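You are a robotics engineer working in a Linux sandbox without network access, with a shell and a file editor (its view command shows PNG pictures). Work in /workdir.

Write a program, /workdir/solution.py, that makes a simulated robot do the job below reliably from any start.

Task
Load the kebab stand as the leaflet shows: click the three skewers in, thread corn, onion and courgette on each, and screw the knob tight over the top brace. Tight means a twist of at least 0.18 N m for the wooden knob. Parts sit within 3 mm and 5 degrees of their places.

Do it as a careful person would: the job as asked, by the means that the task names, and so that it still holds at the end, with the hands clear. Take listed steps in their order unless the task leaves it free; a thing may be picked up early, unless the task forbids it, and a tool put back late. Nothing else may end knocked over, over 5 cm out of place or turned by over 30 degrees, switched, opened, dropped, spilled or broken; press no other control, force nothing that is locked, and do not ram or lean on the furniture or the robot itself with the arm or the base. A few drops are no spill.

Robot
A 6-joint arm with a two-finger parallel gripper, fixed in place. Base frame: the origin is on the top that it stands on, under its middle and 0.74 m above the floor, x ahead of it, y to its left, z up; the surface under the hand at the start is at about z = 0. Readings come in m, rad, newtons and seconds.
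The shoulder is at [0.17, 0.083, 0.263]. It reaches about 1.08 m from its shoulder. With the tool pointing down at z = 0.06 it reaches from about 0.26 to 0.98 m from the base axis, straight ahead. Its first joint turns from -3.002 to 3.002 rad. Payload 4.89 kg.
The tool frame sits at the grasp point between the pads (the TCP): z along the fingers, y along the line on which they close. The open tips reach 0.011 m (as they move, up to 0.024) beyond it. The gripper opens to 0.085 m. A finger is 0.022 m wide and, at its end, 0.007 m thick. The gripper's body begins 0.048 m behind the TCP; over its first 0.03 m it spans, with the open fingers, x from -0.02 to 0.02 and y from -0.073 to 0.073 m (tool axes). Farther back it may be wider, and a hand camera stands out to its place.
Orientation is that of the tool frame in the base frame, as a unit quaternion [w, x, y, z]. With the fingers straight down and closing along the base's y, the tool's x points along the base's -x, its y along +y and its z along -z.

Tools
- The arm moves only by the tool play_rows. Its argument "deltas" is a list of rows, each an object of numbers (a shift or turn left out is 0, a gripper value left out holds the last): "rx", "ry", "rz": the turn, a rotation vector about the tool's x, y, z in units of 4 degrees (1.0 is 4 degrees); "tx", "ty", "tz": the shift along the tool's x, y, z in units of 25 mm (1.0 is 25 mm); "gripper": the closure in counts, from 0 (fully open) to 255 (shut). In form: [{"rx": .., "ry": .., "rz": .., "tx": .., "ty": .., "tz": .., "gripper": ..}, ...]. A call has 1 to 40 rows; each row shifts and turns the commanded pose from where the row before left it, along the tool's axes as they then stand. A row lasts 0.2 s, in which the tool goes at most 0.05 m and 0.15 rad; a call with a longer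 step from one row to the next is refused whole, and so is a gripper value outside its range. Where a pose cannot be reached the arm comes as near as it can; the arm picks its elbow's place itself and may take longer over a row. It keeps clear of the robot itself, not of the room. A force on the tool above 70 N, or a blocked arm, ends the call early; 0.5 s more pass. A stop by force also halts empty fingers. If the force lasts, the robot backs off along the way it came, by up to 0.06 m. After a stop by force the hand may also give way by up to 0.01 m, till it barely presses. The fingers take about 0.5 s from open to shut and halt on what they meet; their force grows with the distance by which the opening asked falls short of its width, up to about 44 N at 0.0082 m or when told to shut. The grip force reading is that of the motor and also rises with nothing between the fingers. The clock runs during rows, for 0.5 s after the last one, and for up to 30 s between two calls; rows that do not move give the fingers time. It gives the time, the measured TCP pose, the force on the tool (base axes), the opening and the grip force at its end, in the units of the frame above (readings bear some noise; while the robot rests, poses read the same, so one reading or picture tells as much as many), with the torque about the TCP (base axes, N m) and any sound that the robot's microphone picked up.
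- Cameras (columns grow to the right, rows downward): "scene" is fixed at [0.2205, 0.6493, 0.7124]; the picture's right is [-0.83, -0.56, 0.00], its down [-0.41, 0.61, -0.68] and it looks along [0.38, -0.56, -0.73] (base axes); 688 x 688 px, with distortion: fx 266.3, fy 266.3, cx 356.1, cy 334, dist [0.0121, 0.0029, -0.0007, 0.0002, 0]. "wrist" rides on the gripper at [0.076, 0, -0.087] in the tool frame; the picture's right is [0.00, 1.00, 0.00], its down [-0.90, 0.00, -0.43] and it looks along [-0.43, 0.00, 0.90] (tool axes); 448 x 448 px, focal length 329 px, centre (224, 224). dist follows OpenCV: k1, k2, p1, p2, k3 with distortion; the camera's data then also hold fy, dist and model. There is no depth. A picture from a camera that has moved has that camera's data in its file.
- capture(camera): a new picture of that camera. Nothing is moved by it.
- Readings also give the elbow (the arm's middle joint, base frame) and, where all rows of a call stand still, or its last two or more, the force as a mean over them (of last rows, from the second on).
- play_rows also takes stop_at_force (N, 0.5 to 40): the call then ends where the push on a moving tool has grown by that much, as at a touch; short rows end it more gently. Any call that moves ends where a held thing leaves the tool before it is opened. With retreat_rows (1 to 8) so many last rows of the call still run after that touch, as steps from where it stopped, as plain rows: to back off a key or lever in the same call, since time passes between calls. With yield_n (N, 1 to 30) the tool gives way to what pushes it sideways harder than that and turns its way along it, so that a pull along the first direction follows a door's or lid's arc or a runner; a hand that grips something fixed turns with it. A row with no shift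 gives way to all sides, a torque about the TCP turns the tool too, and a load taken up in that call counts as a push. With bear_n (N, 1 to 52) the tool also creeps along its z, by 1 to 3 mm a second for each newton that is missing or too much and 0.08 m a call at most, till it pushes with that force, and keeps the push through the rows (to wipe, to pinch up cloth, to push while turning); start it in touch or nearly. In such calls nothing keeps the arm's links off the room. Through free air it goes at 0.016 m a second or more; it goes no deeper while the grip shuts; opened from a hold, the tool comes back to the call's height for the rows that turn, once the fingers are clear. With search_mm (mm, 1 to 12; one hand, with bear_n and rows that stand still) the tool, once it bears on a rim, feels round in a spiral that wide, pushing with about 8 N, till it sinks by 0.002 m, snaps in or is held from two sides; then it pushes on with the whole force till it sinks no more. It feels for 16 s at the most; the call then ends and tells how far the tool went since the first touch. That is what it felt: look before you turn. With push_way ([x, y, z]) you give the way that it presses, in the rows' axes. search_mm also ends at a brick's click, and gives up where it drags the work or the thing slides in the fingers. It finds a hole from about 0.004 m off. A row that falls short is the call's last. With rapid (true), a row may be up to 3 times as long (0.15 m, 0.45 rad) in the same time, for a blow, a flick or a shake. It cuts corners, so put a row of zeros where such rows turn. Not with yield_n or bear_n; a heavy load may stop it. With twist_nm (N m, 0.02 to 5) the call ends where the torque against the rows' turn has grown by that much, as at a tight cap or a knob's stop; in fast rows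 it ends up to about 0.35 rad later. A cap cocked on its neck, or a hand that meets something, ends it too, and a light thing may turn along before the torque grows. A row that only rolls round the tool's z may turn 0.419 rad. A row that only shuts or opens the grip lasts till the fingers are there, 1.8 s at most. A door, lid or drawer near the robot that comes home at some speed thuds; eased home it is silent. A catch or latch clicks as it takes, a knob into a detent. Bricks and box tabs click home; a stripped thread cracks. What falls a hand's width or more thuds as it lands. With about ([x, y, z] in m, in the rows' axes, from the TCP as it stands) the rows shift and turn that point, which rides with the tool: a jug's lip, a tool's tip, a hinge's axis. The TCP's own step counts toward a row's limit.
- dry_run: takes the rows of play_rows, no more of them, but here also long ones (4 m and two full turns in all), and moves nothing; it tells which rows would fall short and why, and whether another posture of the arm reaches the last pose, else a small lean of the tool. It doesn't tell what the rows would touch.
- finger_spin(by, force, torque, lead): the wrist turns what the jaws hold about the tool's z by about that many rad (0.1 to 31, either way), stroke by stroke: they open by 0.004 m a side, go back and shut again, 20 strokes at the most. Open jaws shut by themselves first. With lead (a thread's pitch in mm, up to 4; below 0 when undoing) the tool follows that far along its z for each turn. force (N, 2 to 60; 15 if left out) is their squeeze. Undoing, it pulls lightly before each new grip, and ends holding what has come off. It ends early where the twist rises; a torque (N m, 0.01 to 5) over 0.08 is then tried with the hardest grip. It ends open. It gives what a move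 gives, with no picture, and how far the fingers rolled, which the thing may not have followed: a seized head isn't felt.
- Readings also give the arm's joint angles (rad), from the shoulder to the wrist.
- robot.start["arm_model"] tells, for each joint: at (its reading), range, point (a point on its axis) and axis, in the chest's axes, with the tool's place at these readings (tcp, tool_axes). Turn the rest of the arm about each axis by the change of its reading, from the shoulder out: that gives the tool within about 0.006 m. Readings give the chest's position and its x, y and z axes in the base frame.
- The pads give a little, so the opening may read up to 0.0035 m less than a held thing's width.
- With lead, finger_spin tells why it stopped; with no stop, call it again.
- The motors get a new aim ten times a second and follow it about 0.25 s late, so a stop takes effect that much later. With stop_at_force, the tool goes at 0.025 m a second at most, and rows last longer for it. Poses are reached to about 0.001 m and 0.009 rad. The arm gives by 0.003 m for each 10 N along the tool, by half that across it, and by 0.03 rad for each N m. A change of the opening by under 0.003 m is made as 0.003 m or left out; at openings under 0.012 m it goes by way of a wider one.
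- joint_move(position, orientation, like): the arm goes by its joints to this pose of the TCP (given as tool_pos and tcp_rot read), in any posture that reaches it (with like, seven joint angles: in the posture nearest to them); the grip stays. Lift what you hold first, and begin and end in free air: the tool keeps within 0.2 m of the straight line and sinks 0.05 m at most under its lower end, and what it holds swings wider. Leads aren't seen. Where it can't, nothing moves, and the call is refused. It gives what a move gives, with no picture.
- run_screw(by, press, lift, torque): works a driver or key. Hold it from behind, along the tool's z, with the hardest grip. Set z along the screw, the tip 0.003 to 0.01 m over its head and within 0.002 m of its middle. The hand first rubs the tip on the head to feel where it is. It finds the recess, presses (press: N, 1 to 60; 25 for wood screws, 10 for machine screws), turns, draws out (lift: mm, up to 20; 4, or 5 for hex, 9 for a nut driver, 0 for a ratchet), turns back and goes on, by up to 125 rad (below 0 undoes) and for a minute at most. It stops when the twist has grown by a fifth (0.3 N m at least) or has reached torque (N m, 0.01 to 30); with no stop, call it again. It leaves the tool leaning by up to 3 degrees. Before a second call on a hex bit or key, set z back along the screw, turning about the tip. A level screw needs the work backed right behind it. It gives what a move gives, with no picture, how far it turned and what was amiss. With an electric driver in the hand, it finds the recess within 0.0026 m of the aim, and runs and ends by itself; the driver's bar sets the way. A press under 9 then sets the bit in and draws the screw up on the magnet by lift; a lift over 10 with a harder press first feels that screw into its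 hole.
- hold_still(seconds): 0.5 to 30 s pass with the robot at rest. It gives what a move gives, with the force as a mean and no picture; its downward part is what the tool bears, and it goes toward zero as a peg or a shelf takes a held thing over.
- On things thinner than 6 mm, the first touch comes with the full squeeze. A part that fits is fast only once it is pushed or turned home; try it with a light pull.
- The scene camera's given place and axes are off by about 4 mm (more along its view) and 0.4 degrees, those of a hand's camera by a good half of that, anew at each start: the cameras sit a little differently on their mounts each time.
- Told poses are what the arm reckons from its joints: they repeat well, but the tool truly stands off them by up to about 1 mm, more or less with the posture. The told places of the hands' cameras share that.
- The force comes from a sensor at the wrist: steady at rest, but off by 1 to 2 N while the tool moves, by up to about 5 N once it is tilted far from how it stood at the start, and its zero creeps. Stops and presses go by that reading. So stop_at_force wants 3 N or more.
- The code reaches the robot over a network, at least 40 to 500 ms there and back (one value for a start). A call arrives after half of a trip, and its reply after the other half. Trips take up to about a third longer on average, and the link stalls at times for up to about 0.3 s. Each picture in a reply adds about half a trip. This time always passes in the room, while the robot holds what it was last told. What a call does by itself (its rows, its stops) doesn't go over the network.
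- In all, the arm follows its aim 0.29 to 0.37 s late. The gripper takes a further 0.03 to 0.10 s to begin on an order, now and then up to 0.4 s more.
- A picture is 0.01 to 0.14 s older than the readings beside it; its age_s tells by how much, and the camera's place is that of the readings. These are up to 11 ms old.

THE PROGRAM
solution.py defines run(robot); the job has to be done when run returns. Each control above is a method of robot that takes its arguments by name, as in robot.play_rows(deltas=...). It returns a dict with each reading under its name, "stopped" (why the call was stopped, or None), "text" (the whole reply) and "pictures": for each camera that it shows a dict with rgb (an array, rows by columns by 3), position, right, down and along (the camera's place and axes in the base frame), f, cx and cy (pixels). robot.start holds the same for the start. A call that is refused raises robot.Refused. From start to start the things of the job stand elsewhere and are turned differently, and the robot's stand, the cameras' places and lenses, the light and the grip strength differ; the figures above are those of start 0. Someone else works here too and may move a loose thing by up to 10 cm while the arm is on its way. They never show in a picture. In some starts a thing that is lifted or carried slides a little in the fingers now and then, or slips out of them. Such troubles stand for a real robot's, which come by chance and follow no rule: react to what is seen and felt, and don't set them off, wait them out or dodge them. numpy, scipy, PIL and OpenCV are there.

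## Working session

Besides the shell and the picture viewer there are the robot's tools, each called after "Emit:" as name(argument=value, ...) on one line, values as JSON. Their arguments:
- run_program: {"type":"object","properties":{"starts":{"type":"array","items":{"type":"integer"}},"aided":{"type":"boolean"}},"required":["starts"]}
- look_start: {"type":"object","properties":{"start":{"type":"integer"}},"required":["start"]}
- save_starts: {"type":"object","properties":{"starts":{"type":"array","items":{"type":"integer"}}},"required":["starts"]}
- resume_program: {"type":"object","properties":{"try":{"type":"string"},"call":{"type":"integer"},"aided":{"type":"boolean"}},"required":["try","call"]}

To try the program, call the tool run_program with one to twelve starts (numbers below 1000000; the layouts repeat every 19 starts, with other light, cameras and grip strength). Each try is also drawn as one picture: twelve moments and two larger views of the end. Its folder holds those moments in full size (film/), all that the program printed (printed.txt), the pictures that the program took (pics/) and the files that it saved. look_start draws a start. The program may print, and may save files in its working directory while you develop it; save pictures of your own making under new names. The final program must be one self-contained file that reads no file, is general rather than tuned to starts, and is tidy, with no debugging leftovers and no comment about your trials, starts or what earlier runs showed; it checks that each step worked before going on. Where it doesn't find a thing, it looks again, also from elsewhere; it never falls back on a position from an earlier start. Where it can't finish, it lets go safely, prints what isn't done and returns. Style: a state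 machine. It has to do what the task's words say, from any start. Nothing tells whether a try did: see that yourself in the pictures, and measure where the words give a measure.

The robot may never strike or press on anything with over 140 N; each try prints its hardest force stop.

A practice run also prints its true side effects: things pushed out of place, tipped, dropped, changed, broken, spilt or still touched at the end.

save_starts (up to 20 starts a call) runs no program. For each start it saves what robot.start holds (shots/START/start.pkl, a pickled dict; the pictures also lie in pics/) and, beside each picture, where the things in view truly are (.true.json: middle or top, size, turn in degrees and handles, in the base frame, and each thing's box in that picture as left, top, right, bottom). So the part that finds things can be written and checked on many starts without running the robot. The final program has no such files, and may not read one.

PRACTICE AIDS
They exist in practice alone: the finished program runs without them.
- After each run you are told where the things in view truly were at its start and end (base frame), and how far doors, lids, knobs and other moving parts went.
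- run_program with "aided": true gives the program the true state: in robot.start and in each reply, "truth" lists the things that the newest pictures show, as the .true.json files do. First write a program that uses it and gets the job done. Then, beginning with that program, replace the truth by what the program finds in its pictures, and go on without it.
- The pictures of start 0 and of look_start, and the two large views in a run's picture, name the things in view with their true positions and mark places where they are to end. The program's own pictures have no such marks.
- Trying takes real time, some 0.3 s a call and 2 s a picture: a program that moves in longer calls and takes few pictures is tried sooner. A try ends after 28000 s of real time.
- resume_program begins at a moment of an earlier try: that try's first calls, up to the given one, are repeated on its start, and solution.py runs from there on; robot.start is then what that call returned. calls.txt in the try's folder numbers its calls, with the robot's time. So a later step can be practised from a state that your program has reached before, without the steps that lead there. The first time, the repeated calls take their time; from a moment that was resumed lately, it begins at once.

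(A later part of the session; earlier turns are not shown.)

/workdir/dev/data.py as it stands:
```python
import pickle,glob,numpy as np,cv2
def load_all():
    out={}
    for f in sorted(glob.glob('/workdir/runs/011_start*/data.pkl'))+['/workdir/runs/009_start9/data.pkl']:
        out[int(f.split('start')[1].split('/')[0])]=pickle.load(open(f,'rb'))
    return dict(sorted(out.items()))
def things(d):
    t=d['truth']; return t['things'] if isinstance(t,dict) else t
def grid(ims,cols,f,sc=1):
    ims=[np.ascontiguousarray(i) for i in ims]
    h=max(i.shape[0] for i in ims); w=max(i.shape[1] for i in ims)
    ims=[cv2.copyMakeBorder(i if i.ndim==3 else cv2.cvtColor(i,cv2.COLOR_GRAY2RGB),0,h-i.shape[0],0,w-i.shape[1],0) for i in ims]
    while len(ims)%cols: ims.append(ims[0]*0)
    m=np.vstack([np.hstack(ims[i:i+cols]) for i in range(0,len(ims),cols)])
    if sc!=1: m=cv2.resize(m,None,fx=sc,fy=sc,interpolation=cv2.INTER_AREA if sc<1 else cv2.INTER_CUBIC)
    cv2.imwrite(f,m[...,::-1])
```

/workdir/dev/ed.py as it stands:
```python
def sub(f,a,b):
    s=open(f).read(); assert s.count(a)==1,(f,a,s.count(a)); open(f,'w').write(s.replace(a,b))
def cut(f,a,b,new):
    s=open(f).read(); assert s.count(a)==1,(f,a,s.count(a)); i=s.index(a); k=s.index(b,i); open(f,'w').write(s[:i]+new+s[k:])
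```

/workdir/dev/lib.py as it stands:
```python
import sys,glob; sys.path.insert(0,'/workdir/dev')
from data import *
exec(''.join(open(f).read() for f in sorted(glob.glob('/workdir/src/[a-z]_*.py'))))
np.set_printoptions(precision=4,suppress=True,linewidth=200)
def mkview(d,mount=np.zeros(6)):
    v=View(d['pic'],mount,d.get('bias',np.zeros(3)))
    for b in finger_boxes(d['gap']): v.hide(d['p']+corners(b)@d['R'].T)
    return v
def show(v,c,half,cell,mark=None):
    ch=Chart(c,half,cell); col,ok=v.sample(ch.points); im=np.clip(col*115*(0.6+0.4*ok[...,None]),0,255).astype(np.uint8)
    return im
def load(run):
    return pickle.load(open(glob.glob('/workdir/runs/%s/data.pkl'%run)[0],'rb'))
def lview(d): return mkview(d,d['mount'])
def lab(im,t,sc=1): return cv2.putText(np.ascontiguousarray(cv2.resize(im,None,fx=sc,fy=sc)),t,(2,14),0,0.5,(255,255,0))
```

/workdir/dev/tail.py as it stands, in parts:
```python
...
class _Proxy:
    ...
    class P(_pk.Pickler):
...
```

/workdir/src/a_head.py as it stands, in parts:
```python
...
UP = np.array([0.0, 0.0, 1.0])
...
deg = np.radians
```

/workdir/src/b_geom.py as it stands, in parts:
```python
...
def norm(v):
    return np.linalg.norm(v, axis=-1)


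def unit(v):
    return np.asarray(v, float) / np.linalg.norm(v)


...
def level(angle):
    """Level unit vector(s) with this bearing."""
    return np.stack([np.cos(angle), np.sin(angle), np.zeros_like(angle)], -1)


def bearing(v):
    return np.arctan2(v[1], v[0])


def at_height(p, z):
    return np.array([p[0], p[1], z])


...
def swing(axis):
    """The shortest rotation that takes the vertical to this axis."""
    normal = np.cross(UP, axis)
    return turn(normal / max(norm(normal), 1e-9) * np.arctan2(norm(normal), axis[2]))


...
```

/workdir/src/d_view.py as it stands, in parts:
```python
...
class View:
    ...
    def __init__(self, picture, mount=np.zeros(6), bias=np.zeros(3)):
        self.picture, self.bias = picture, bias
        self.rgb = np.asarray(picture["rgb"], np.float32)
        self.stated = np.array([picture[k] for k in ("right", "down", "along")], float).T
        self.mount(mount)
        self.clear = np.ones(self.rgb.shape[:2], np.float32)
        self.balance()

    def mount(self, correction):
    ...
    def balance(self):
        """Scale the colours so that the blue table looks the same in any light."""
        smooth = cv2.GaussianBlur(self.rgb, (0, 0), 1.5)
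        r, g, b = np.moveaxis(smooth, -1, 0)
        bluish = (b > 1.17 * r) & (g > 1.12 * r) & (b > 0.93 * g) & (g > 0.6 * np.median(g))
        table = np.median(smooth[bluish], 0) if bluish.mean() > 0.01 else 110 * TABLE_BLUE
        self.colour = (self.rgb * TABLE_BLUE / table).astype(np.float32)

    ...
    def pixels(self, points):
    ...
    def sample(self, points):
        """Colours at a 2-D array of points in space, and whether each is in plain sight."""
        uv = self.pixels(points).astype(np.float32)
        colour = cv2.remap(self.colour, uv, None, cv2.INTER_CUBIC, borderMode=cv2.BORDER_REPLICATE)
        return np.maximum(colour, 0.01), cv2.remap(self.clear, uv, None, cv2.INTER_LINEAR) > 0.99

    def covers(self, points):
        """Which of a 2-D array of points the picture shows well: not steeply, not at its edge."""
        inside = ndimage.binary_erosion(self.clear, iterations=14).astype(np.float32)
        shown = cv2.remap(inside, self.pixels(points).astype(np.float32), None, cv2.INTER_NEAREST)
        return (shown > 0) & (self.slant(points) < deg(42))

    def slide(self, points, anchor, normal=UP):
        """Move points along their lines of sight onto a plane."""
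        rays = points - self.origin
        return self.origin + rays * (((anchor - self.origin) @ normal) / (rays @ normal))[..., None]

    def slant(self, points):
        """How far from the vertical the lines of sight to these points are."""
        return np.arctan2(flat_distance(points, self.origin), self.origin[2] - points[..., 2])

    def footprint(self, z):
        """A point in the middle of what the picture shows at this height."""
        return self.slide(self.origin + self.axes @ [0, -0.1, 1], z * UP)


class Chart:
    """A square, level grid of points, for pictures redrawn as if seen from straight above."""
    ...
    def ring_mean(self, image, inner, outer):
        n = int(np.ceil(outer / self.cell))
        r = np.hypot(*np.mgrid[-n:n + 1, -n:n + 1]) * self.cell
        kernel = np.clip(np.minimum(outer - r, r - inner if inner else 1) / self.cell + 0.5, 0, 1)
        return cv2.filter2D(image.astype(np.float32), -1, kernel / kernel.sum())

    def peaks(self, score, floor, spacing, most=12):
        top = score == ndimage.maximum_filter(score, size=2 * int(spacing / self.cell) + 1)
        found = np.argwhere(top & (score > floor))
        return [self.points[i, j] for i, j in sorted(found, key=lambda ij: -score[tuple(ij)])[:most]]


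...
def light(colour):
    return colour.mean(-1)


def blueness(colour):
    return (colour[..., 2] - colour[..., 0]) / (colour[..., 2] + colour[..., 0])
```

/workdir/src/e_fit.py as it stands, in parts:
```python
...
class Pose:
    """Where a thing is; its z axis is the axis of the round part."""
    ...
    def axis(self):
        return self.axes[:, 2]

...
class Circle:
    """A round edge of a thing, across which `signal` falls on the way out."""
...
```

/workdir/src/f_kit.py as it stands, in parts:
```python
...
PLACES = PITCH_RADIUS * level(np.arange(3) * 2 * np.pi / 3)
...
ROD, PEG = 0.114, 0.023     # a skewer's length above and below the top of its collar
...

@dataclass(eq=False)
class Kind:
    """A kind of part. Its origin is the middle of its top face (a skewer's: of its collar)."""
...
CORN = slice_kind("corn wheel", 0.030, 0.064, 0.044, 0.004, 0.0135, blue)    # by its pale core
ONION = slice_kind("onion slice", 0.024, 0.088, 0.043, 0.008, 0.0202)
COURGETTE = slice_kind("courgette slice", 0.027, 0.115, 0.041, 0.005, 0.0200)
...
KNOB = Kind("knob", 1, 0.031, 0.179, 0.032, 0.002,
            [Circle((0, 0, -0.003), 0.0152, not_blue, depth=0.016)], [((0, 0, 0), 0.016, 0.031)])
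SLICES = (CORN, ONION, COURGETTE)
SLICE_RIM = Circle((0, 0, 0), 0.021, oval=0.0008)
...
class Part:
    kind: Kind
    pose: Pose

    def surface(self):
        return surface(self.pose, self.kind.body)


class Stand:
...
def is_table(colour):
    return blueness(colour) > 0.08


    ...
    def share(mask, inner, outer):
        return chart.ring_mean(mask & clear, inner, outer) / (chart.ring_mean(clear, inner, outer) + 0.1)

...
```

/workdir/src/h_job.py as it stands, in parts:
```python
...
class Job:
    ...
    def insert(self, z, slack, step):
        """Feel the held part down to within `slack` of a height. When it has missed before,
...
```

View /workdir/dev/v.png

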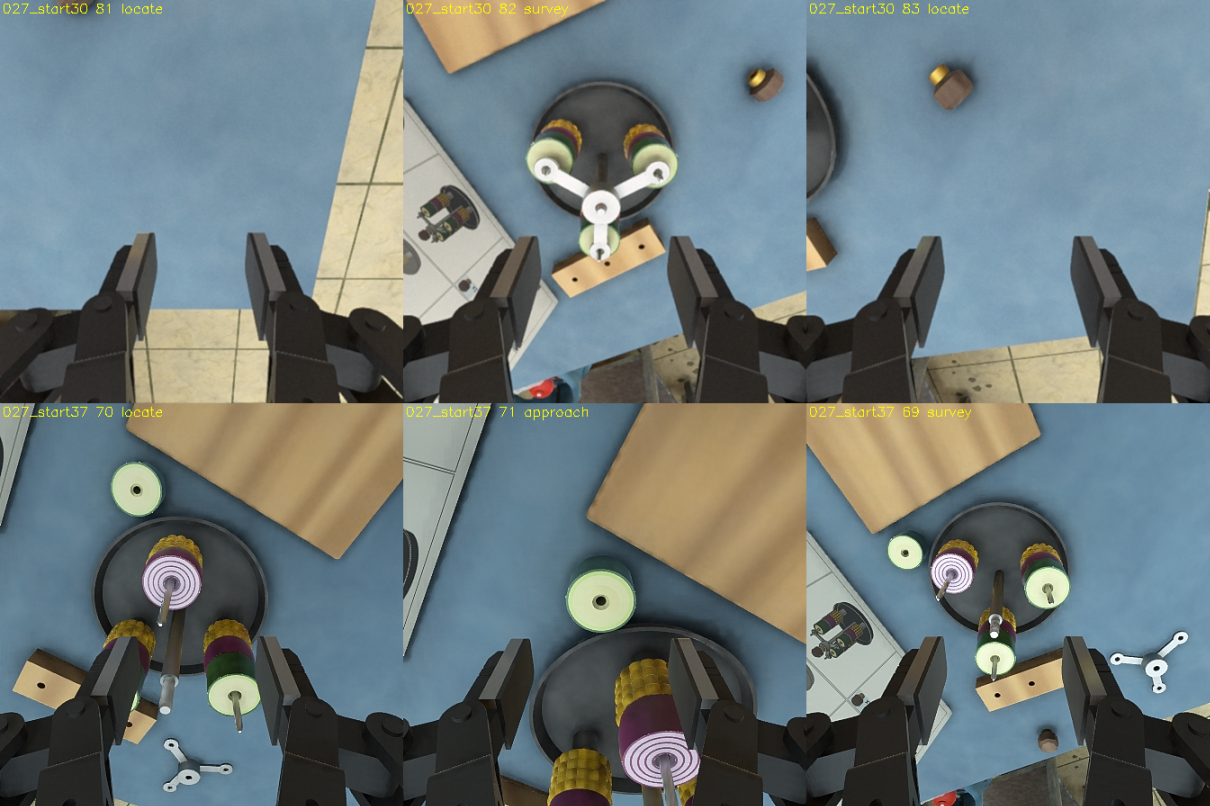

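```bash
cd /workdir; cat > dev/crop.py <<'E'
exec(open('/workdir/dev/lib.py').read())
# usage: crop.py cols name x,y,z half n run ...   (nearest pictures of a place)
def crops(run,c,half,n,after=0,size=300):
    L=load(run)['log']; out=[]
    for i,d in enumerate(L):
        if i<after: continue
        v=lview(d); uv=v.pixels(c); r=half/norm(c-v.origin)*329
        if 30<uv[0]<418 and 30<uv[1]<418 and v.clear[int(uv[1]),int(uv[0])]>0: out.append((norm(c-v.origin),i,uv,r,d))
    out.sort(key=lambda t:t[0]); ims=[]; used=[]
    for dist,i,uv,r,d in out:
        if any(norm(d['p']-q)<0.04 for q in used): continue
        used.append(d['p'])
        M=np.array([[size/2/r,0,size/2-uv[0]*size/2/r],[0,size/2/r,size/2-uv[1]*size/2/r]])
        ims.append(lab(cv2.warpAffine(d['pic']['rgb'],M,(size,size),flags=cv2.INTER_CUBIC),'%s %d %.2f'%(run[-7:],i,dist)))
        if len(ims)==n: break
    return ims
if __name__=='__main__':
    ims=[]
    for a in sys.argv[2:]:
        run,c,half,n,after=a.split(':'); ims+=crops(run,np.array(eval(c)),float(half),int(n),int(after))
    grid(ims,int(sys.argv[1]),'/workdir/dev/v.png',1.0)
E
python3 dev/crop.py 4 027_start31:0.664,-0.397,0.014:0.11:4:15 027_start33:0.264,0.646,0.05:0.11:4:18 027_start36:0.961,-0.4,0.021:0.11:4:22 025_start11:0.66,-0.393,0.01:0.11:4:10
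```

```text
(no output)
```

View /workdir/dev/v.png

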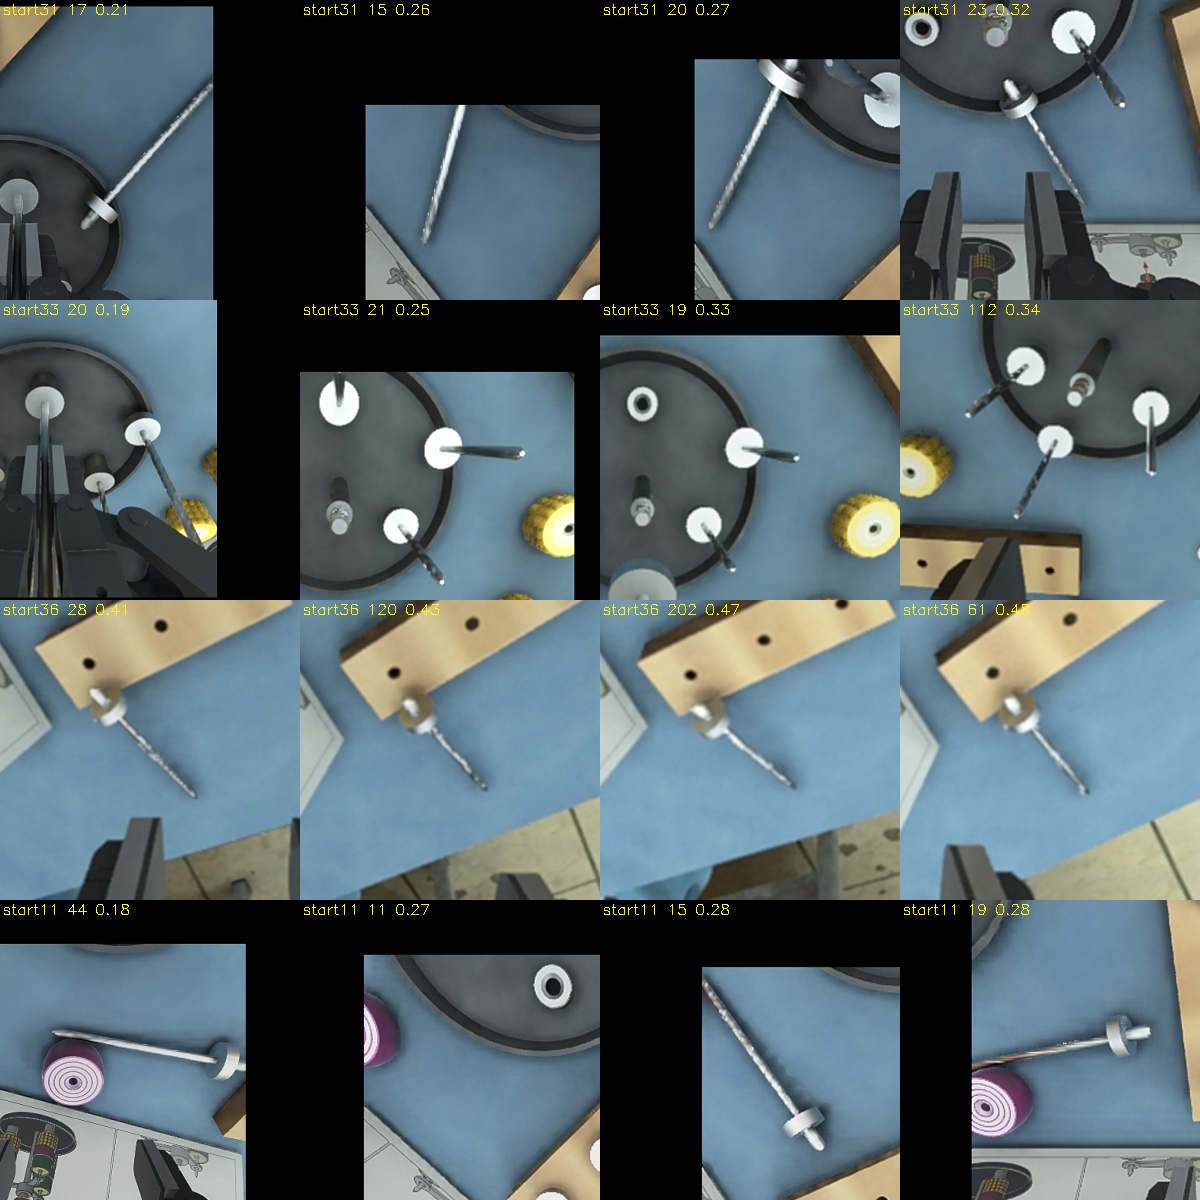

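```bash
cd /workdir; python3 - <<'E'
exec(open('/workdir/dev/lib.py').read())
seen={}
for r in ['027_start30','027_start31','027_start33','027_start36','025_start13','025_start7','025_start11','024_start5']:
    L=load(r)['log']
    for d in L[::-1]:
        for t in d['truth'] or []:
            if t['name'] in('steel skewer','wooden knob','corn wheel','onion slice','courgette slice','top brace'):
                if t['name'] not in seen: seen[t['name']]=1; print({k:v for k,v in t.items() if k!='box'})
                key=(r,t['name'],tuple(np.round(t['centre'],2)))
                if t['tilt']>20 and key not in seen and t['centre'][2]<0.06: seen[key]=1; print('   ',r,t['name'],t['centre'],t['tilt'],t.get('yaw'),{k:v for k,v in t.items() if k not in('name','centre','tilt','box','size')})
E
python3 dev/crop.py 4 027_start30:0.636,-0.099,0.016:0.04:4:81 024_start5:0.978,-0.329,0.016:0.04:4:80 025_start13:0.623,-0.17,0.02:0.05:4:30
```

```text
{'name': 'corn wheel', 'centre': [0.633, -0.243, 0.049], 'size': [0.045, 0.043, 0.03], 'yaw': 3.0, 'tilt': 0, 'foot_top_z': [0.034, 0.064]}
{'name': 'onion slice', 'centre': [0.634, -0.242, 0.076], 'size': [0.044, 0.042, 0.024], 'yaw': 62.0, 'tilt': 0, 'foot_top_z': [0.064, 0.088]}
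{'name': 'courgette slice', 'centre': [0.633, -0.242, 0.102], 'size': [0.042, 0.04, 0.027], 'yaw': -27.0, 'tilt': 0, 'foot_top_z': [0.088, 0.115]}
{'name': 'top brace', 'centre': [0.622, -0.302, 0.138], 'size': [0.113, 0.099, 0.018], 'yaw': -58.0, 'tilt': 0, 'foot_top_z': [0.129, 0.148]}
{'name': 'steel skewer', 'centre': [0.633, -0.242, 0.08], 'size': [0.025, 0.025, 0.137], 'yaw': 112.0, 'tilt': 0, 'foot_top_z': [0.011, 0.148]}
{'name': 'wooden knob', 'centre': [0.636, -0.099, 0.016], 'size': [0.032, 0.032, 0.031], 'yaw': -59.0, 'tilt': 90, 'foot_top_z': [-0.006, 0.038]}
    027_start30 wooden knob [0.636, -0.099, 0.016] 90 -59.0 {'yaw': -59.0, 'foot_top_z': [-0.006, 0.038]}
    027_start31 steel skewer [0.664, -0.397, 0.014] 100 18.0 {'yaw': 18.0, 'foot_top_z': [-0.016, 0.044]}
    027_start36 steel skewer [0.961, -0.4, 0.021] 107 -59.0 {'yaw': -59.0, 'foot_top_z': [-0.015, 0.058]}
    025_start13 corn wheel [0.623, -0.17, 0.021] 90 -131.0 {'yaw': -131.0, 'foot_top_z': [-0.007, 0.049]}
    025_start13 onion slice [0.665, -0.216, 0.021] 27 -110.0 {'yaw': -110.0, 'foot_top_z': [-0.003, 0.045]}
    025_start13 wooden knob [0.977, -0.385, 0.016] 180 -160.0 {'yaw': -160.0, 'foot_top_z': [0.0, 0.031]}
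    025_start13 corn wheel [0.627, -0.182, 0.021] 90 -174.0 {'yaw': -174.0, 'foot_top_z': [-0.007, 0.049]}
    025_start7 onion slice [0.341, -0.566, 0.021] 90 148.0 {'yaw': 148.0, 'foot_top_z': [-0.006, 0.048]}
    025_start7 steel skewer [0.841, -0.361, 0.022] 107 34.0 {'yaw': 34.0, 'foot_top_z': [-0.013, 0.056]}
    025_start11 steel skewer [0.66, -0.393, 0.008] 95 109.0 {'yaw': 109.0, 'foot_top_z': [-0.015, 0.032]}
    024_start5 wooden knob [0.978, -0.329, 0.016] 90 -178.0 {'yaw': -178.0, 'foot_top_z': [-0.001, 0.033]}
```

View /workdir/dev/v.png

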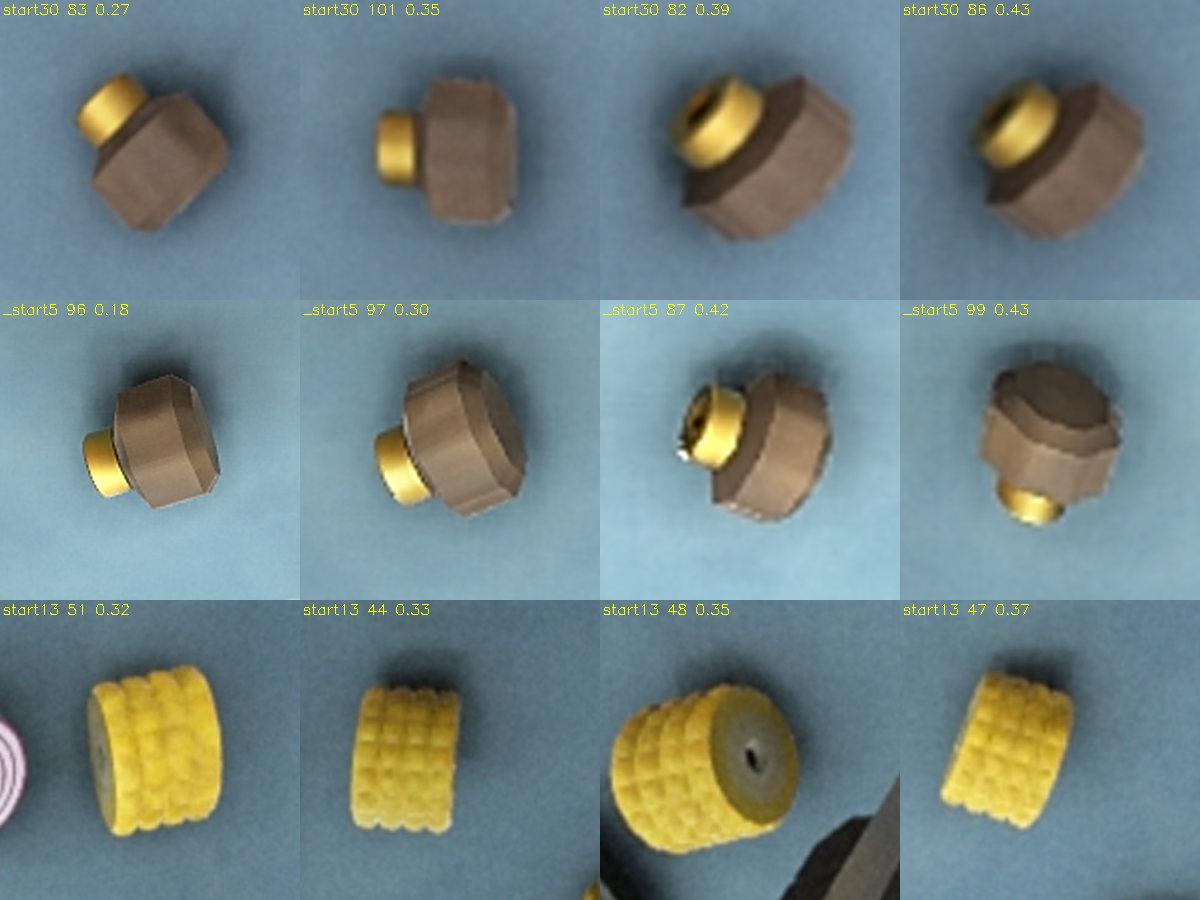

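```bash
cd /workdir; python3 -c "import scipy,numpy,cv2; print(scipy.__version__,numpy.__version__,cv2.__version__)"; nproc; cat > /tmp/cls.py <<'E'
def ramp(value, low, high):
    return np.clip((value - low) / (high - low), 0, 1)
def tints(colour):
    colour=np.maximum(colour,0.01)
    return colour[..., 0] / colour[..., 1], colour[..., 2] / colour[..., 1]
def yellow(colour):
    r,b=tints(colour); return ramp(b,0.68,0.5)*ramp(r,0.8,0.95)*ramp(r,1.7,1.45)
def purple(colour):
    r,b=tints(colour); return ramp(r,0.88,1.05)*ramp(b,1.0,1.1)
def greenish(colour):
    r,b=tints(colour); return ramp(np.maximum(r,b-0.05),1.0,0.92)
def brown(colour):
    r,b=tints(colour); return ramp(r,0.92,1.1)*ramp(b,0.55,0.68)*ramp(b,1.1,1.0)*ramp(light(colour),1.3,1.05)
def steel(colour):
    return ramp(abs(blueness(np.maximum(colour,0.01))-0.01),0.15,0.06)*ramp(light(colour),0.55,0.95)
E
python3 - <<'E'
exec(open('/workdir/dev/lib.py').read()); exec(open('/tmp/cls.py').read())
ims=[]
for r,i in [('027_start31',23),('027_start36',28),('025_start13',48),('025_start7',-3),('027_start30',82),('027_start37',70)]:
    d=load(r)['log'][i]; v=lview(d); c=cv2.GaussianBlur(v.colour,(0,0),0.7)
    pal=[(yellow,(255,255,0)),(purple,(255,0,255)),(greenish,(0,255,0)),(brown,(255,60,0)),(steel,(255,255,255))]
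    o=sum(f(c)[...,None]*np.array(k) for f,k in pal)
    ims+=[d['pic']['rgb'],np.clip(o,0,255).astype(np.uint8)]
grid(ims,4,'/workdir/dev/v.png',0.8)
E
```

```text
1.16.1 2.3.5 4.12.0
2
```

View /workdir/dev/v.png

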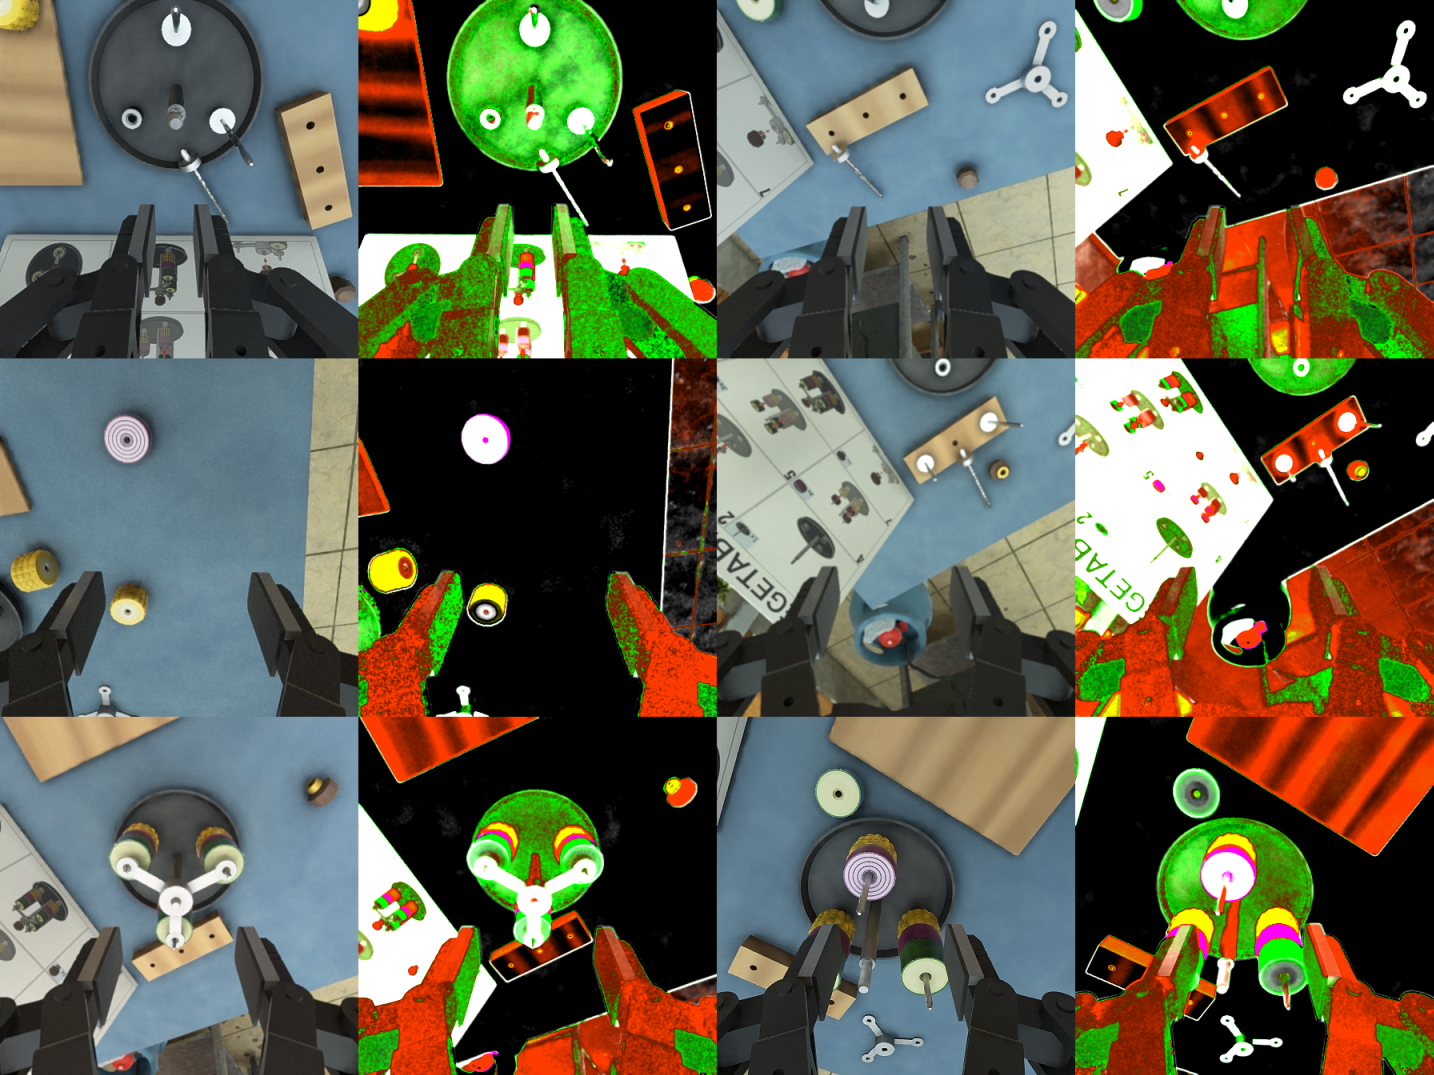

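```bash
cd /workdir; cat > /tmp/col.py <<'E'
exec(open('/workdir/dev/lib.py').read())
import collections
S=collections.defaultdict(list)
NM={'corn wheel':CORN,'onion slice':ONION,'courgette slice':COURGETTE,'wooden knob':KNOB}
runs=[r.split('/')[-1] for r in sorted(glob.glob('/workdir/runs/02[3457]*'))]
for r in runs:
    for d in load(r)['log'][:90]:
        if not d['truth'] or d['held']: continue
        v=lview(d)
        def add(k,P):
            c,ok=v.sample(np.array(P)[None]); 
            if ok.all() and norm(P[0]-v.origin)<0.42: S[k].append(np.median(c[0],0))
        for t in d['truth']:
            c=np.array(t['centre']); to=unit(at_height(v.origin-c,0)); b=bearing(to)
            if t['name'] in NM and c[2]<0.03:
                K=NM[t['name']]; n=t['name'][:4]; R=K.width/2
                if t['tilt']<3:
                    add(n+' face',c+K.depth/2*UP+(R-0.004)*level(np.arange(8)*np.pi/4))
                    if v.slant(c)>deg(22): add(n+' wall',c+(0.004 if K is KNOB else 0)*UP+R*level(b+np.linspace(-.6,.6,5)))
                elif 80<t['tilt']<100 and v.slant(c)<deg(35):
                    add(n+' lying',c+R*0.8*UP+0.004*level(np.arange(8)*np.pi/4))
            if t['name']=='kebab stand' and d['stand'] and len(d['stand'][2])<4 and v.slant(c)<deg(25):
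                add('tray',at_height(c,0.008)+0.073*level(np.arange(12)*np.pi/6))
            if t['name']=='vegetable board':
                for k in range(3): add('board',at_height(c,0.008)+np.random.uniform(-.07,.07,3)*[1,1,0]+0.001*level(np.arange(3.)))
            if t['name']=='skewer block': add('rack',at_height(c,0.024)+0.016*level(np.arange(8)*np.pi/4))
        add('table',np.array([v.footprint(0)+0.003*level(a) for a in np.arange(4.)])) if is_table(v.sample(v.footprint(0)[None,None])[0])[0,0] else 0
pickle.dump(dict(S),open('/tmp/S.pkl','wb'))
for k in sorted(S):
    a=np.array(S[k]); q=lambda x:np.percentile(x,[3,15,50,85,97]).round(2)
    print('%-11s %4d r/g'%(k,len(a)),q(a[:,0]/a[:,1]),'b/g',q(a[:,2]/a[:,1]),'L',q(a.mean(1)))
E
python3 /tmp/col.py
```

```text
board        649 r/g [1.   1.13 1.18 1.21 1.24] b/g [0.66 0.68 0.7  0.73 1.03] L [0.73 1.03 1.18 1.32 1.61]
corn face    379 r/g [0.99 1.02 1.05 1.07 1.08] b/g [0.48 0.53 0.62 0.72 0.83] L [1.34 1.41 1.48 1.58 1.64]
corn lying     5 r/g [1.15 1.15 1.16 1.17 1.17] b/g [0.31 0.31 0.32 0.33 0.34] L [1.15 1.16 1.17 1.18 1.19]
corn wall    264 r/g [1.17 1.2  1.23 1.31 1.38] b/g [0.22 0.29 0.36 0.45 0.52] L [0.47 0.53 0.64 0.78 0.89]
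cour face    596 r/g [0.95 0.96 0.98 1.   1.02] b/g [0.75 0.78 0.83 0.89 0.94] L [1.45 1.51 1.6  1.73 1.81]
cour wall    501 r/g [0.54 0.57 0.67 0.97 1.13] b/g [0.43 0.48 0.66 0.86 0.97] L [0.26 0.3  0.37 0.43 0.51]
onio face    398 r/g [1.02 1.05 1.07 1.09 1.11] b/g [0.99 1.03 1.05 1.08 1.1 ] L [1.37 1.49 1.62 1.73 1.85]
onio lying     2 r/g [1.34 1.34 1.34 1.34 1.34] b/g [1.21 1.21 1.21 1.21 1.21] L [1.11 1.11 1.11 1.11 1.11]
onio wall    314 r/g [1.11 1.33 1.58 1.88 2.07] b/g [0.72 0.9  1.33 1.52 1.67] L [0.31 0.35 0.43 0.5  0.58]
rack         289 r/g [1.14 1.16 1.19 1.22 1.23] b/g [0.68 0.69 0.71 0.73 0.77] L [0.8  0.86 1.09 1.2  1.26]
table        293 r/g [0.75 0.77 0.78 0.79 0.92] b/g [0.97 1.09 1.11 1.12 1.13] L [0.38 0.81 0.97 1.   1.03]
tray         141 r/g [0.92 0.93 0.94 0.95 0.95] b/g [0.97 0.98 0.99 1.   1.01] L [0.56 0.57 0.61 0.65 0.68]
wood face    184 r/g [0.95 1.06 1.13 1.15 1.17] b/g [0.81 0.83 0.85 0.88 0.91] L [0.69 0.75 0.81 0.86 0.89]
wood lying    11 r/g [1.12 1.13 1.15 1.15 1.16] b/g [0.84 0.84 0.85 0.86 0.87] L [0.65 0.66 0.67 0.76 0.78]
wood wall    190 r/g [1.12 1.15 1.2  1.26 1.3 ] b/g [0.73 0.76 0.81 0.86 0.89] L [0.24 0.27 0.32 0.38 0.43]
```

```bash
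cd /workdir; cp -r src /tmp/src_before_stray; python3 - <<'E'
import sys; sys.path.insert(0,'/workdir/dev')
from ed import *
f='src/b_geom.py'
sub(f,"    return np.asarray(v, float) / np.linalg.norm(v)","    return np.asarray(v, float) / (norm(v)[..., None] + 1e-12)")
f='src/f_kit.py'
cut(f,"@dataclass(eq=False)\nclass Kind","SLICES = (CORN",'''# Shades: ranges of red over green, blue over green and lightness.
STEEL = [((0.86, 0.82, 0.80), (1.16, 1.10, 9.00))]
YELLOW = [((0.90, 0.00, 0.20), (1.60, 0.60, 9.00)), ((0.95, 0.00, 1.30), (1.11, 0.80, 9.00))]
PURPLE = [((0.95, 1.02, 0.20), (3.00, 3.00, 9.00))]
GREEN = [((0.00, 0.40, 0.20), (1.02, 0.93, 9.00))]
BROWN = [((1.00, 0.76, 0.15), (1.45, 0.99, 1.05))]


@dataclass(eq=False)
class Kind:
    """A kind of part. Its origin is the middle of its top face (a skewer's: of its collar)."""
    name: str
    count: int
    top: float          # height of that face where the part waits
    seat: float         # and on the stand
    width: float        # between the pads
    grip: float         # where the TCP holds it, above that face
    circles: list
    body: list          # upright cylinders: (centre of the top, radius, height)
    shades: tuple = ()  # of these cylinders

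    @property
    def depth(self):
        return max(height - top[2] for top, _, height in self.body)


def slice_kind(name, height, seat, width, grip, face, shade, signal=green):
    return Kind(name, 3, height, seat, width, grip, [Circle((0, 0, 0), face, signal, face / 33)],
                [(0 * UP, width / 2, height)], (shade,))


SKEWER = Kind("skewer", 3, 0.032, 0.034, 0.005, 0.072, [Circle((0, 0, 0), 0.0129, blue)],
              [(0 * UP, 0.0125, 0.008), (-0.008 * UP, 0.0035, PEG - 0.008), (ROD * UP, 0.0025, ROD)],
              (STEEL,) * 3)
CORN = slice_kind("corn wheel", 0.030, 0.064, 0.044, 0.004, 0.0135, YELLOW, blue)    # by its core
ONION = slice_kind("onion slice", 0.024, 0.088, 0.043, 0.008, 0.0202, PURPLE)
COURGETTE = slice_kind("courgette slice", 0.027, 0.115, 0.041, 0.005, 0.0200, GREEN)
BRACE = Kind("top brace", 1, 0.018, 0.148, 0.032, 0.012,
             [Circle((0, 0, 0), 0.0157)] + [Circle(eye - 0.014 * UP, 0.0098) for eye in PLACES],
             [(0 * UP, 0.016, 0.018)]
             + [(eye * out - 0.014 * UP, 0.009, 0.004) for eye in PLACES for out in (0.6, 1)])
KNOB = Kind("knob", 1, 0.031, 0.179, 0.032, 0.002,
            [Circle((0, 0, -0.003), 0.0152, not_blue, depth=0.016)],
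            [(0 * UP, 0.0158, 0.021), (-0.021 * UP, 0.009, 0.010)], (BROWN, YELLOW))
''')
sub(f,"    kind: Kind\n    pose: Pose\n","    kind: Kind\n    pose: Pose\n    stray: bool = False     # it has fallen or tipped, and is known by its outline only\n")
f='src/d_view.py'
sub(f,"        self.balance()\n","        self.shades = {}\n        self.balance()\n")
sub(f,"    def covers(self, points):",'''    def share(self, shade, points):
        """How well the colours at a 2-D array of points fall into a shade; NaN where hidden."""
        if id(shade) not in self.shades:
            colour = cv2.GaussianBlur(self.colour, (0, 0), 0.7) + 0.01
            tones = np.dstack([colour[..., ::2] / colour[..., 1:2], light(colour)])
            inside = [(np.minimum(tones - low, high - tones) / [0.12, 0.08, 0.35]).min(-1)
                      for low, high in shade]
            self.shades[id(shade)] = np.clip(np.max(inside, 0) + 0.5, 0, 1).astype(np.float32)
        shown = np.where(self.clear > 0, self.shades[id(shade)], np.float32("nan"))
        return cv2.remap(shown, self.pixels(points).astype(np.float32), None, cv2.INTER_LINEAR,
                         borderValue=np.nan)

    def covers(self, points):''')
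E
cat > src/f_lost.py <<'E'
# ---------------------------------------------------------------- parts that have fallen

def outline(view, origins, axes, cylinder):
    """The outline of a part's cylinder for many poses at once, as points and outward normals.
    A normal is as long as the piece of outline that it stands for."""
    top, radius, height = cylinder
    axes = axes[:, None]
    middle = origins[:, None] + (top[2] - height / 2) * axes
    sight = unit(middle - view.origin)
    side = unit(np.cross(axes, sight))
    far, along = np.cross(side, axes), np.cross(sight, side)
    steepness, length = abs(np.vecdot(axes, sight))[..., None], np.vecdot(axes, along)[..., None]
    n, m = 1 + int(height / 0.006), 1 + int(radius / 0.003)
    wall, cap = (np.arange(n)[:, None] + 0.5) / n - 0.5, (np.arange(m)[:, None] + 0.5) / m * np.pi
    points, normals = [], []
    for way in (1, -1):
        end = middle + way * height / 2 * axes
        facing = np.sign(np.vecdot(view.origin - end, way * axes))[..., None]
        points += [middle + wall * height * axes + way * radius * side,
                   end + radius * (np.cos(cap) * side + facing * np.sin(cap) * far)]
        normals += [np.repeat(way * side * length * height / n, n, 1),
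                    (steepness * np.cos(cap) * side + way * np.sin(cap) * along) * radius * np.pi / m]
    return np.hstack(points), np.hstack(normals)


def lowest_point(kind, origins, axes):
    slope = np.hypot(axes[..., 0], axes[..., 1])
    return np.min([origins[..., 2] + (top[2] - drop) * axes[..., 2] - radius * slope
                   for top, radius, height in kind.body for drop in (0, height)], 0)


def match_outline(views, kind, origins, axes, margin):
    """For many poses: the length of outline that has the part's shade on its inside only,
    and the length that is in sight."""
    matched, seen = np.zeros((2, len(origins)))
    for view, (cylinder, shade) in itertools.product(views, zip(kind.body, kind.shades)):
        points, normals = outline(view, origins, axes, cylinder)
        contrast = (view.share(shade, points - min(margin, 0.7 * cylinder[1]) * unit(normals))
                    - 1.5 * view.share(shade, points + margin * unit(normals)))
        matched += np.nansum(contrast * norm(normals), 1)
        seen += (np.isfinite(contrast) * norm(normals)).sum(1)
    return matched, seen


def fit_outline(views, kind, origins, axes):
    """Breed the pose that fits the pictures best from a crowd of guesses; None if it fits badly."""
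    rng = np.random.default_rng(0)
    span = 0.08 if kind is SKEWER else -kind.depth
    ends = np.stack([origins, origins + span * axes], 1)
    for margin in np.r_[np.geomspace(0.005, 0.001, 12), np.full(6 * len(views), 0.001)]:
        origins, axes = ends[:, 0], unit((ends[:, 1] - ends[:, 0]) / span)
        matched, seen = match_outline(views, kind, origins, axes, margin)
        floor = lowest_point(kind, origins, axes)
        ranks = np.argsort(0.25 * seen - matched + 0.5 * abs(floor) + 20 * np.maximum(-0.001 - floor, 0))
        best = np.stack([origins, origins + span * axes], 1)[ranks[:30]]
        a, b, c = best[rng.integers(30, size=(3, 170))]
        ends = np.vstack([best, a + rng.uniform(0, 0.9, (170, 1, 1)) * (b - c)
                          + rng.normal(0, margin / 4, a.shape)])
    pose = Pose(origins[ranks[0]], swing(axes[ranks[0]]))
    matched, seen = match_outline(views, kind, pose.origin[None], pose.axis[None], 0.002)
    pose.q = matched[0] / max(seen[0], 1e-6), seen[0] / len(views)
    return pose


def find_strays(view, chart, kind):
    """Parts of a kind that one picture shows, however they lie."""
    rng = np.random.default_rng(0)
    shade = np.nan_to_num(view.share(kind.shades[0], chart.points))
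    size = 0.008 if kind is SKEWER else 0.014
    score = chart.ring_mean(shade, 0, size) - 1.5 * chart.ring_mean(shade, 2 * size, 3 * size)
    parts = []
    for point in chart.peaks(score * (view.slant(chart.points) < deg(48)), 0.25, 0.02, 5):
        axes = unit(rng.normal(size=(6000 if kind is SKEWER else 600, 3)))
        middles = view.slide(point, kind.body[0][1] * UP) + rng.normal(0, 0.002, axes.shape)
        pose = fit_outline([view], kind, middles + kind.body[0][2] / 2 * axes, axes)
        if pose:
            parts.append(Part(kind, pose, stray=True))
    return parts
E
cat > dev/es.py <<'E'
exec(open('/workdir/dev/lib.py').read())
import time
NM={'steel skewer':SKEWER,'corn wheel':CORN,'onion slice':ONION,'courgette slice':COURGETTE,'wooden knob':KNOB,'top brace':BRACE}
def middle(K,p): return p.point([0,0,0.0455 if K is SKEWER else -K.depth/2])
def draw(v,K,pose,half=None,size=240,txt=''):
    half=half or (0.09 if K is SKEWER else 0.04); c=middle(K,pose); uv=v.pixels(c); r=half/norm(c-v.origin)*329; s=size/2/r
    im=cv2.warpAffine(v.picture['rgb'],np.array([[s,0,size/2-uv[0]*s],[0,s,size/2-uv[1]*s]]),(size,size),flags=cv2.INTER_CUBIC)
    for cyl in K.body:
        for q in v.pixels(outline(v,pose.origin[None],pose.axis[None],cyl)[0][0]): cv2.circle(im,tuple(np.round((q-uv)*s+size/2).astype(int)),1,(255,0,0),-1)
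    return lab(im,txt)
E
python3 - <<'E'
exec(open('/workdir/dev/es.py').read())
ims=[]
for r,K,ii in [('027_start31',SKEWER,[17,20,23]),('027_start33',SKEWER,[19,21]),('027_start36',SKEWER,[28,61]),('025_start11',SKEWER,[44,19]),('025_start13',CORN,[51,48]),('027_start30',KNOB,[83,82]),('024_start5',KNOB,[96,99]),('027_start37',COURGETTE,[70,71])]:
    L=load(r)['log']
    for i in ii:
        d=L[i]; v=lview(d); t0=time.time(); F=find_strays(v,Chart(v.footprint(0.02),0.3,0.0015),K)
        T=[t for t in d['truth'] if NM.get(t['name']) is K]; out=[]
        for p in F:
            t=min(T,key=lambda t:norm(t['centre']-middle(K,p.pose))); e=middle(K,p.pose)-t['centre']
            out.append('%.2f/%.2f e%.0f t%.0f/%d'%(*p.pose.q,1e3*norm(e),np.degrees(p.pose.tilt),t['tilt']))
        print(r,i,'%.1fs'%(time.time()-t0),' | '.join(out))
        if F: p=max(F,key=lambda p:p.pose.q[0]); ims.append(draw(v,K,p.pose,txt='%s %d %.2f'%(r[-2:],i,p.pose.q[0])))
grid(ims,6,'/workdir/dev/v.png',1.0)
E
```

```text
027_start31 17 0.8s 0.36/0.13 e14 t11/1 | 0.26/0.13 e25 t28/0 | 0.79/0.32 e7 t95/100 | 0.67/0.30 e7 t84/100
027_start31 20 0.9s 0.38/0.16 e16 t16/0 | 0.48/0.13 e21 t21/0 | 0.67/0.30 e8 t80/100 | 0.40/0.16 e83 t36/0 | 0.19/0.15 e245 t69/0
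027_start31 23 0.9s 0.20/0.13 e14 t14/0 | 0.38/0.17 e23 t25/0 | 0.09/0.13 e96 t68/100 | 0.40/0.13 e49 t10/0 | 0.09/0.11 e96 t69/100
027_start33 19 0.9s 0.22/0.13 e13 t16/0 | 0.20/0.13 e13 t15/0 | 0.30/0.13 e51 t7/0 | 0.09/0.17 e122 t43/0 | 0.31/0.21 e139 t22/0
027_start33 21 0.9s 0.25/0.13 e12 t14/0 | 0.35/0.13 e49 t9/0 | 0.30/0.21 e33 t40/0 | 0.20/0.15 e14 t12/0 | 0.25/0.19 e214 t90/0
027_start36 28 0.8s 0.46/0.10 e31 t34/0 | 0.13/0.10 e111 t41/0 | 0.31/0.16 e241 t51/0 | 0.20/0.13 e158 t25/0 | 0.31/0.17 e227 t92/0
027_start36 61 0.8s 0.35/0.17 e24 t28/0 | 0.47/0.30 e15 t99/107 | 0.22/0.13 e207 t17/0 | 0.64/0.24 e136 t96/107 | -0.14/0.01 e358 t63/107
025_start11 44 0.9s 0.76/0.34 e1 t96/95 | 0.14/0.17 e88 t41/95 | 0.00/0.00 e286 t91/95 | 0.12/0.13 e83 t33/95 | 0.54/0.36 e15 t92/95
025_start11 19 0.9s 0.43/0.13 e14 t17/0 | 0.62/0.06 e26 t25/0 | 0.45/0.28 e11 t83/95 | 0.13/0.11 e101 t69/95 | 0.40/0.25 e58 t59/0
025_start13 51 0.1s 0.93/0.15 e3 t82/90 | 0.70/0.16 e8 t88/0
025_start13 48 0.2s 0.80/0.14 e3 t150/90 | 0.99/0.13 e11 t151/0 | 0.38/0.12 e233 t66/0 | 0.00/0.00 e331 t104/0
027_start30 83 0.1s 0.78/0.16 e2 t96/90
027_start30 82 0.2s 0.60/0.17 e1 t56/90 | 0.14/0.16 e210 t94/90 | 0.17/0.16 e460 t131/90
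024_start5 96 0.1s 0.67/0.16 e1 t94/90
024_start5 99 0.2s 0.56/0.17 e4 t109/90 | 0.06/0.18 e218 t79/90
027_start37 70 0.2s 1.00/0.13 e11 t12/0 | 0.29/0.11 e76 t50/0 | 0.00/0.00 e190 t158/0 | 0.35/0.05 e107 t64/0
027_start37 71 0.1s 0.97/0.13 e7 t155/0 | 0.19/0.06 e123 t121/0
```

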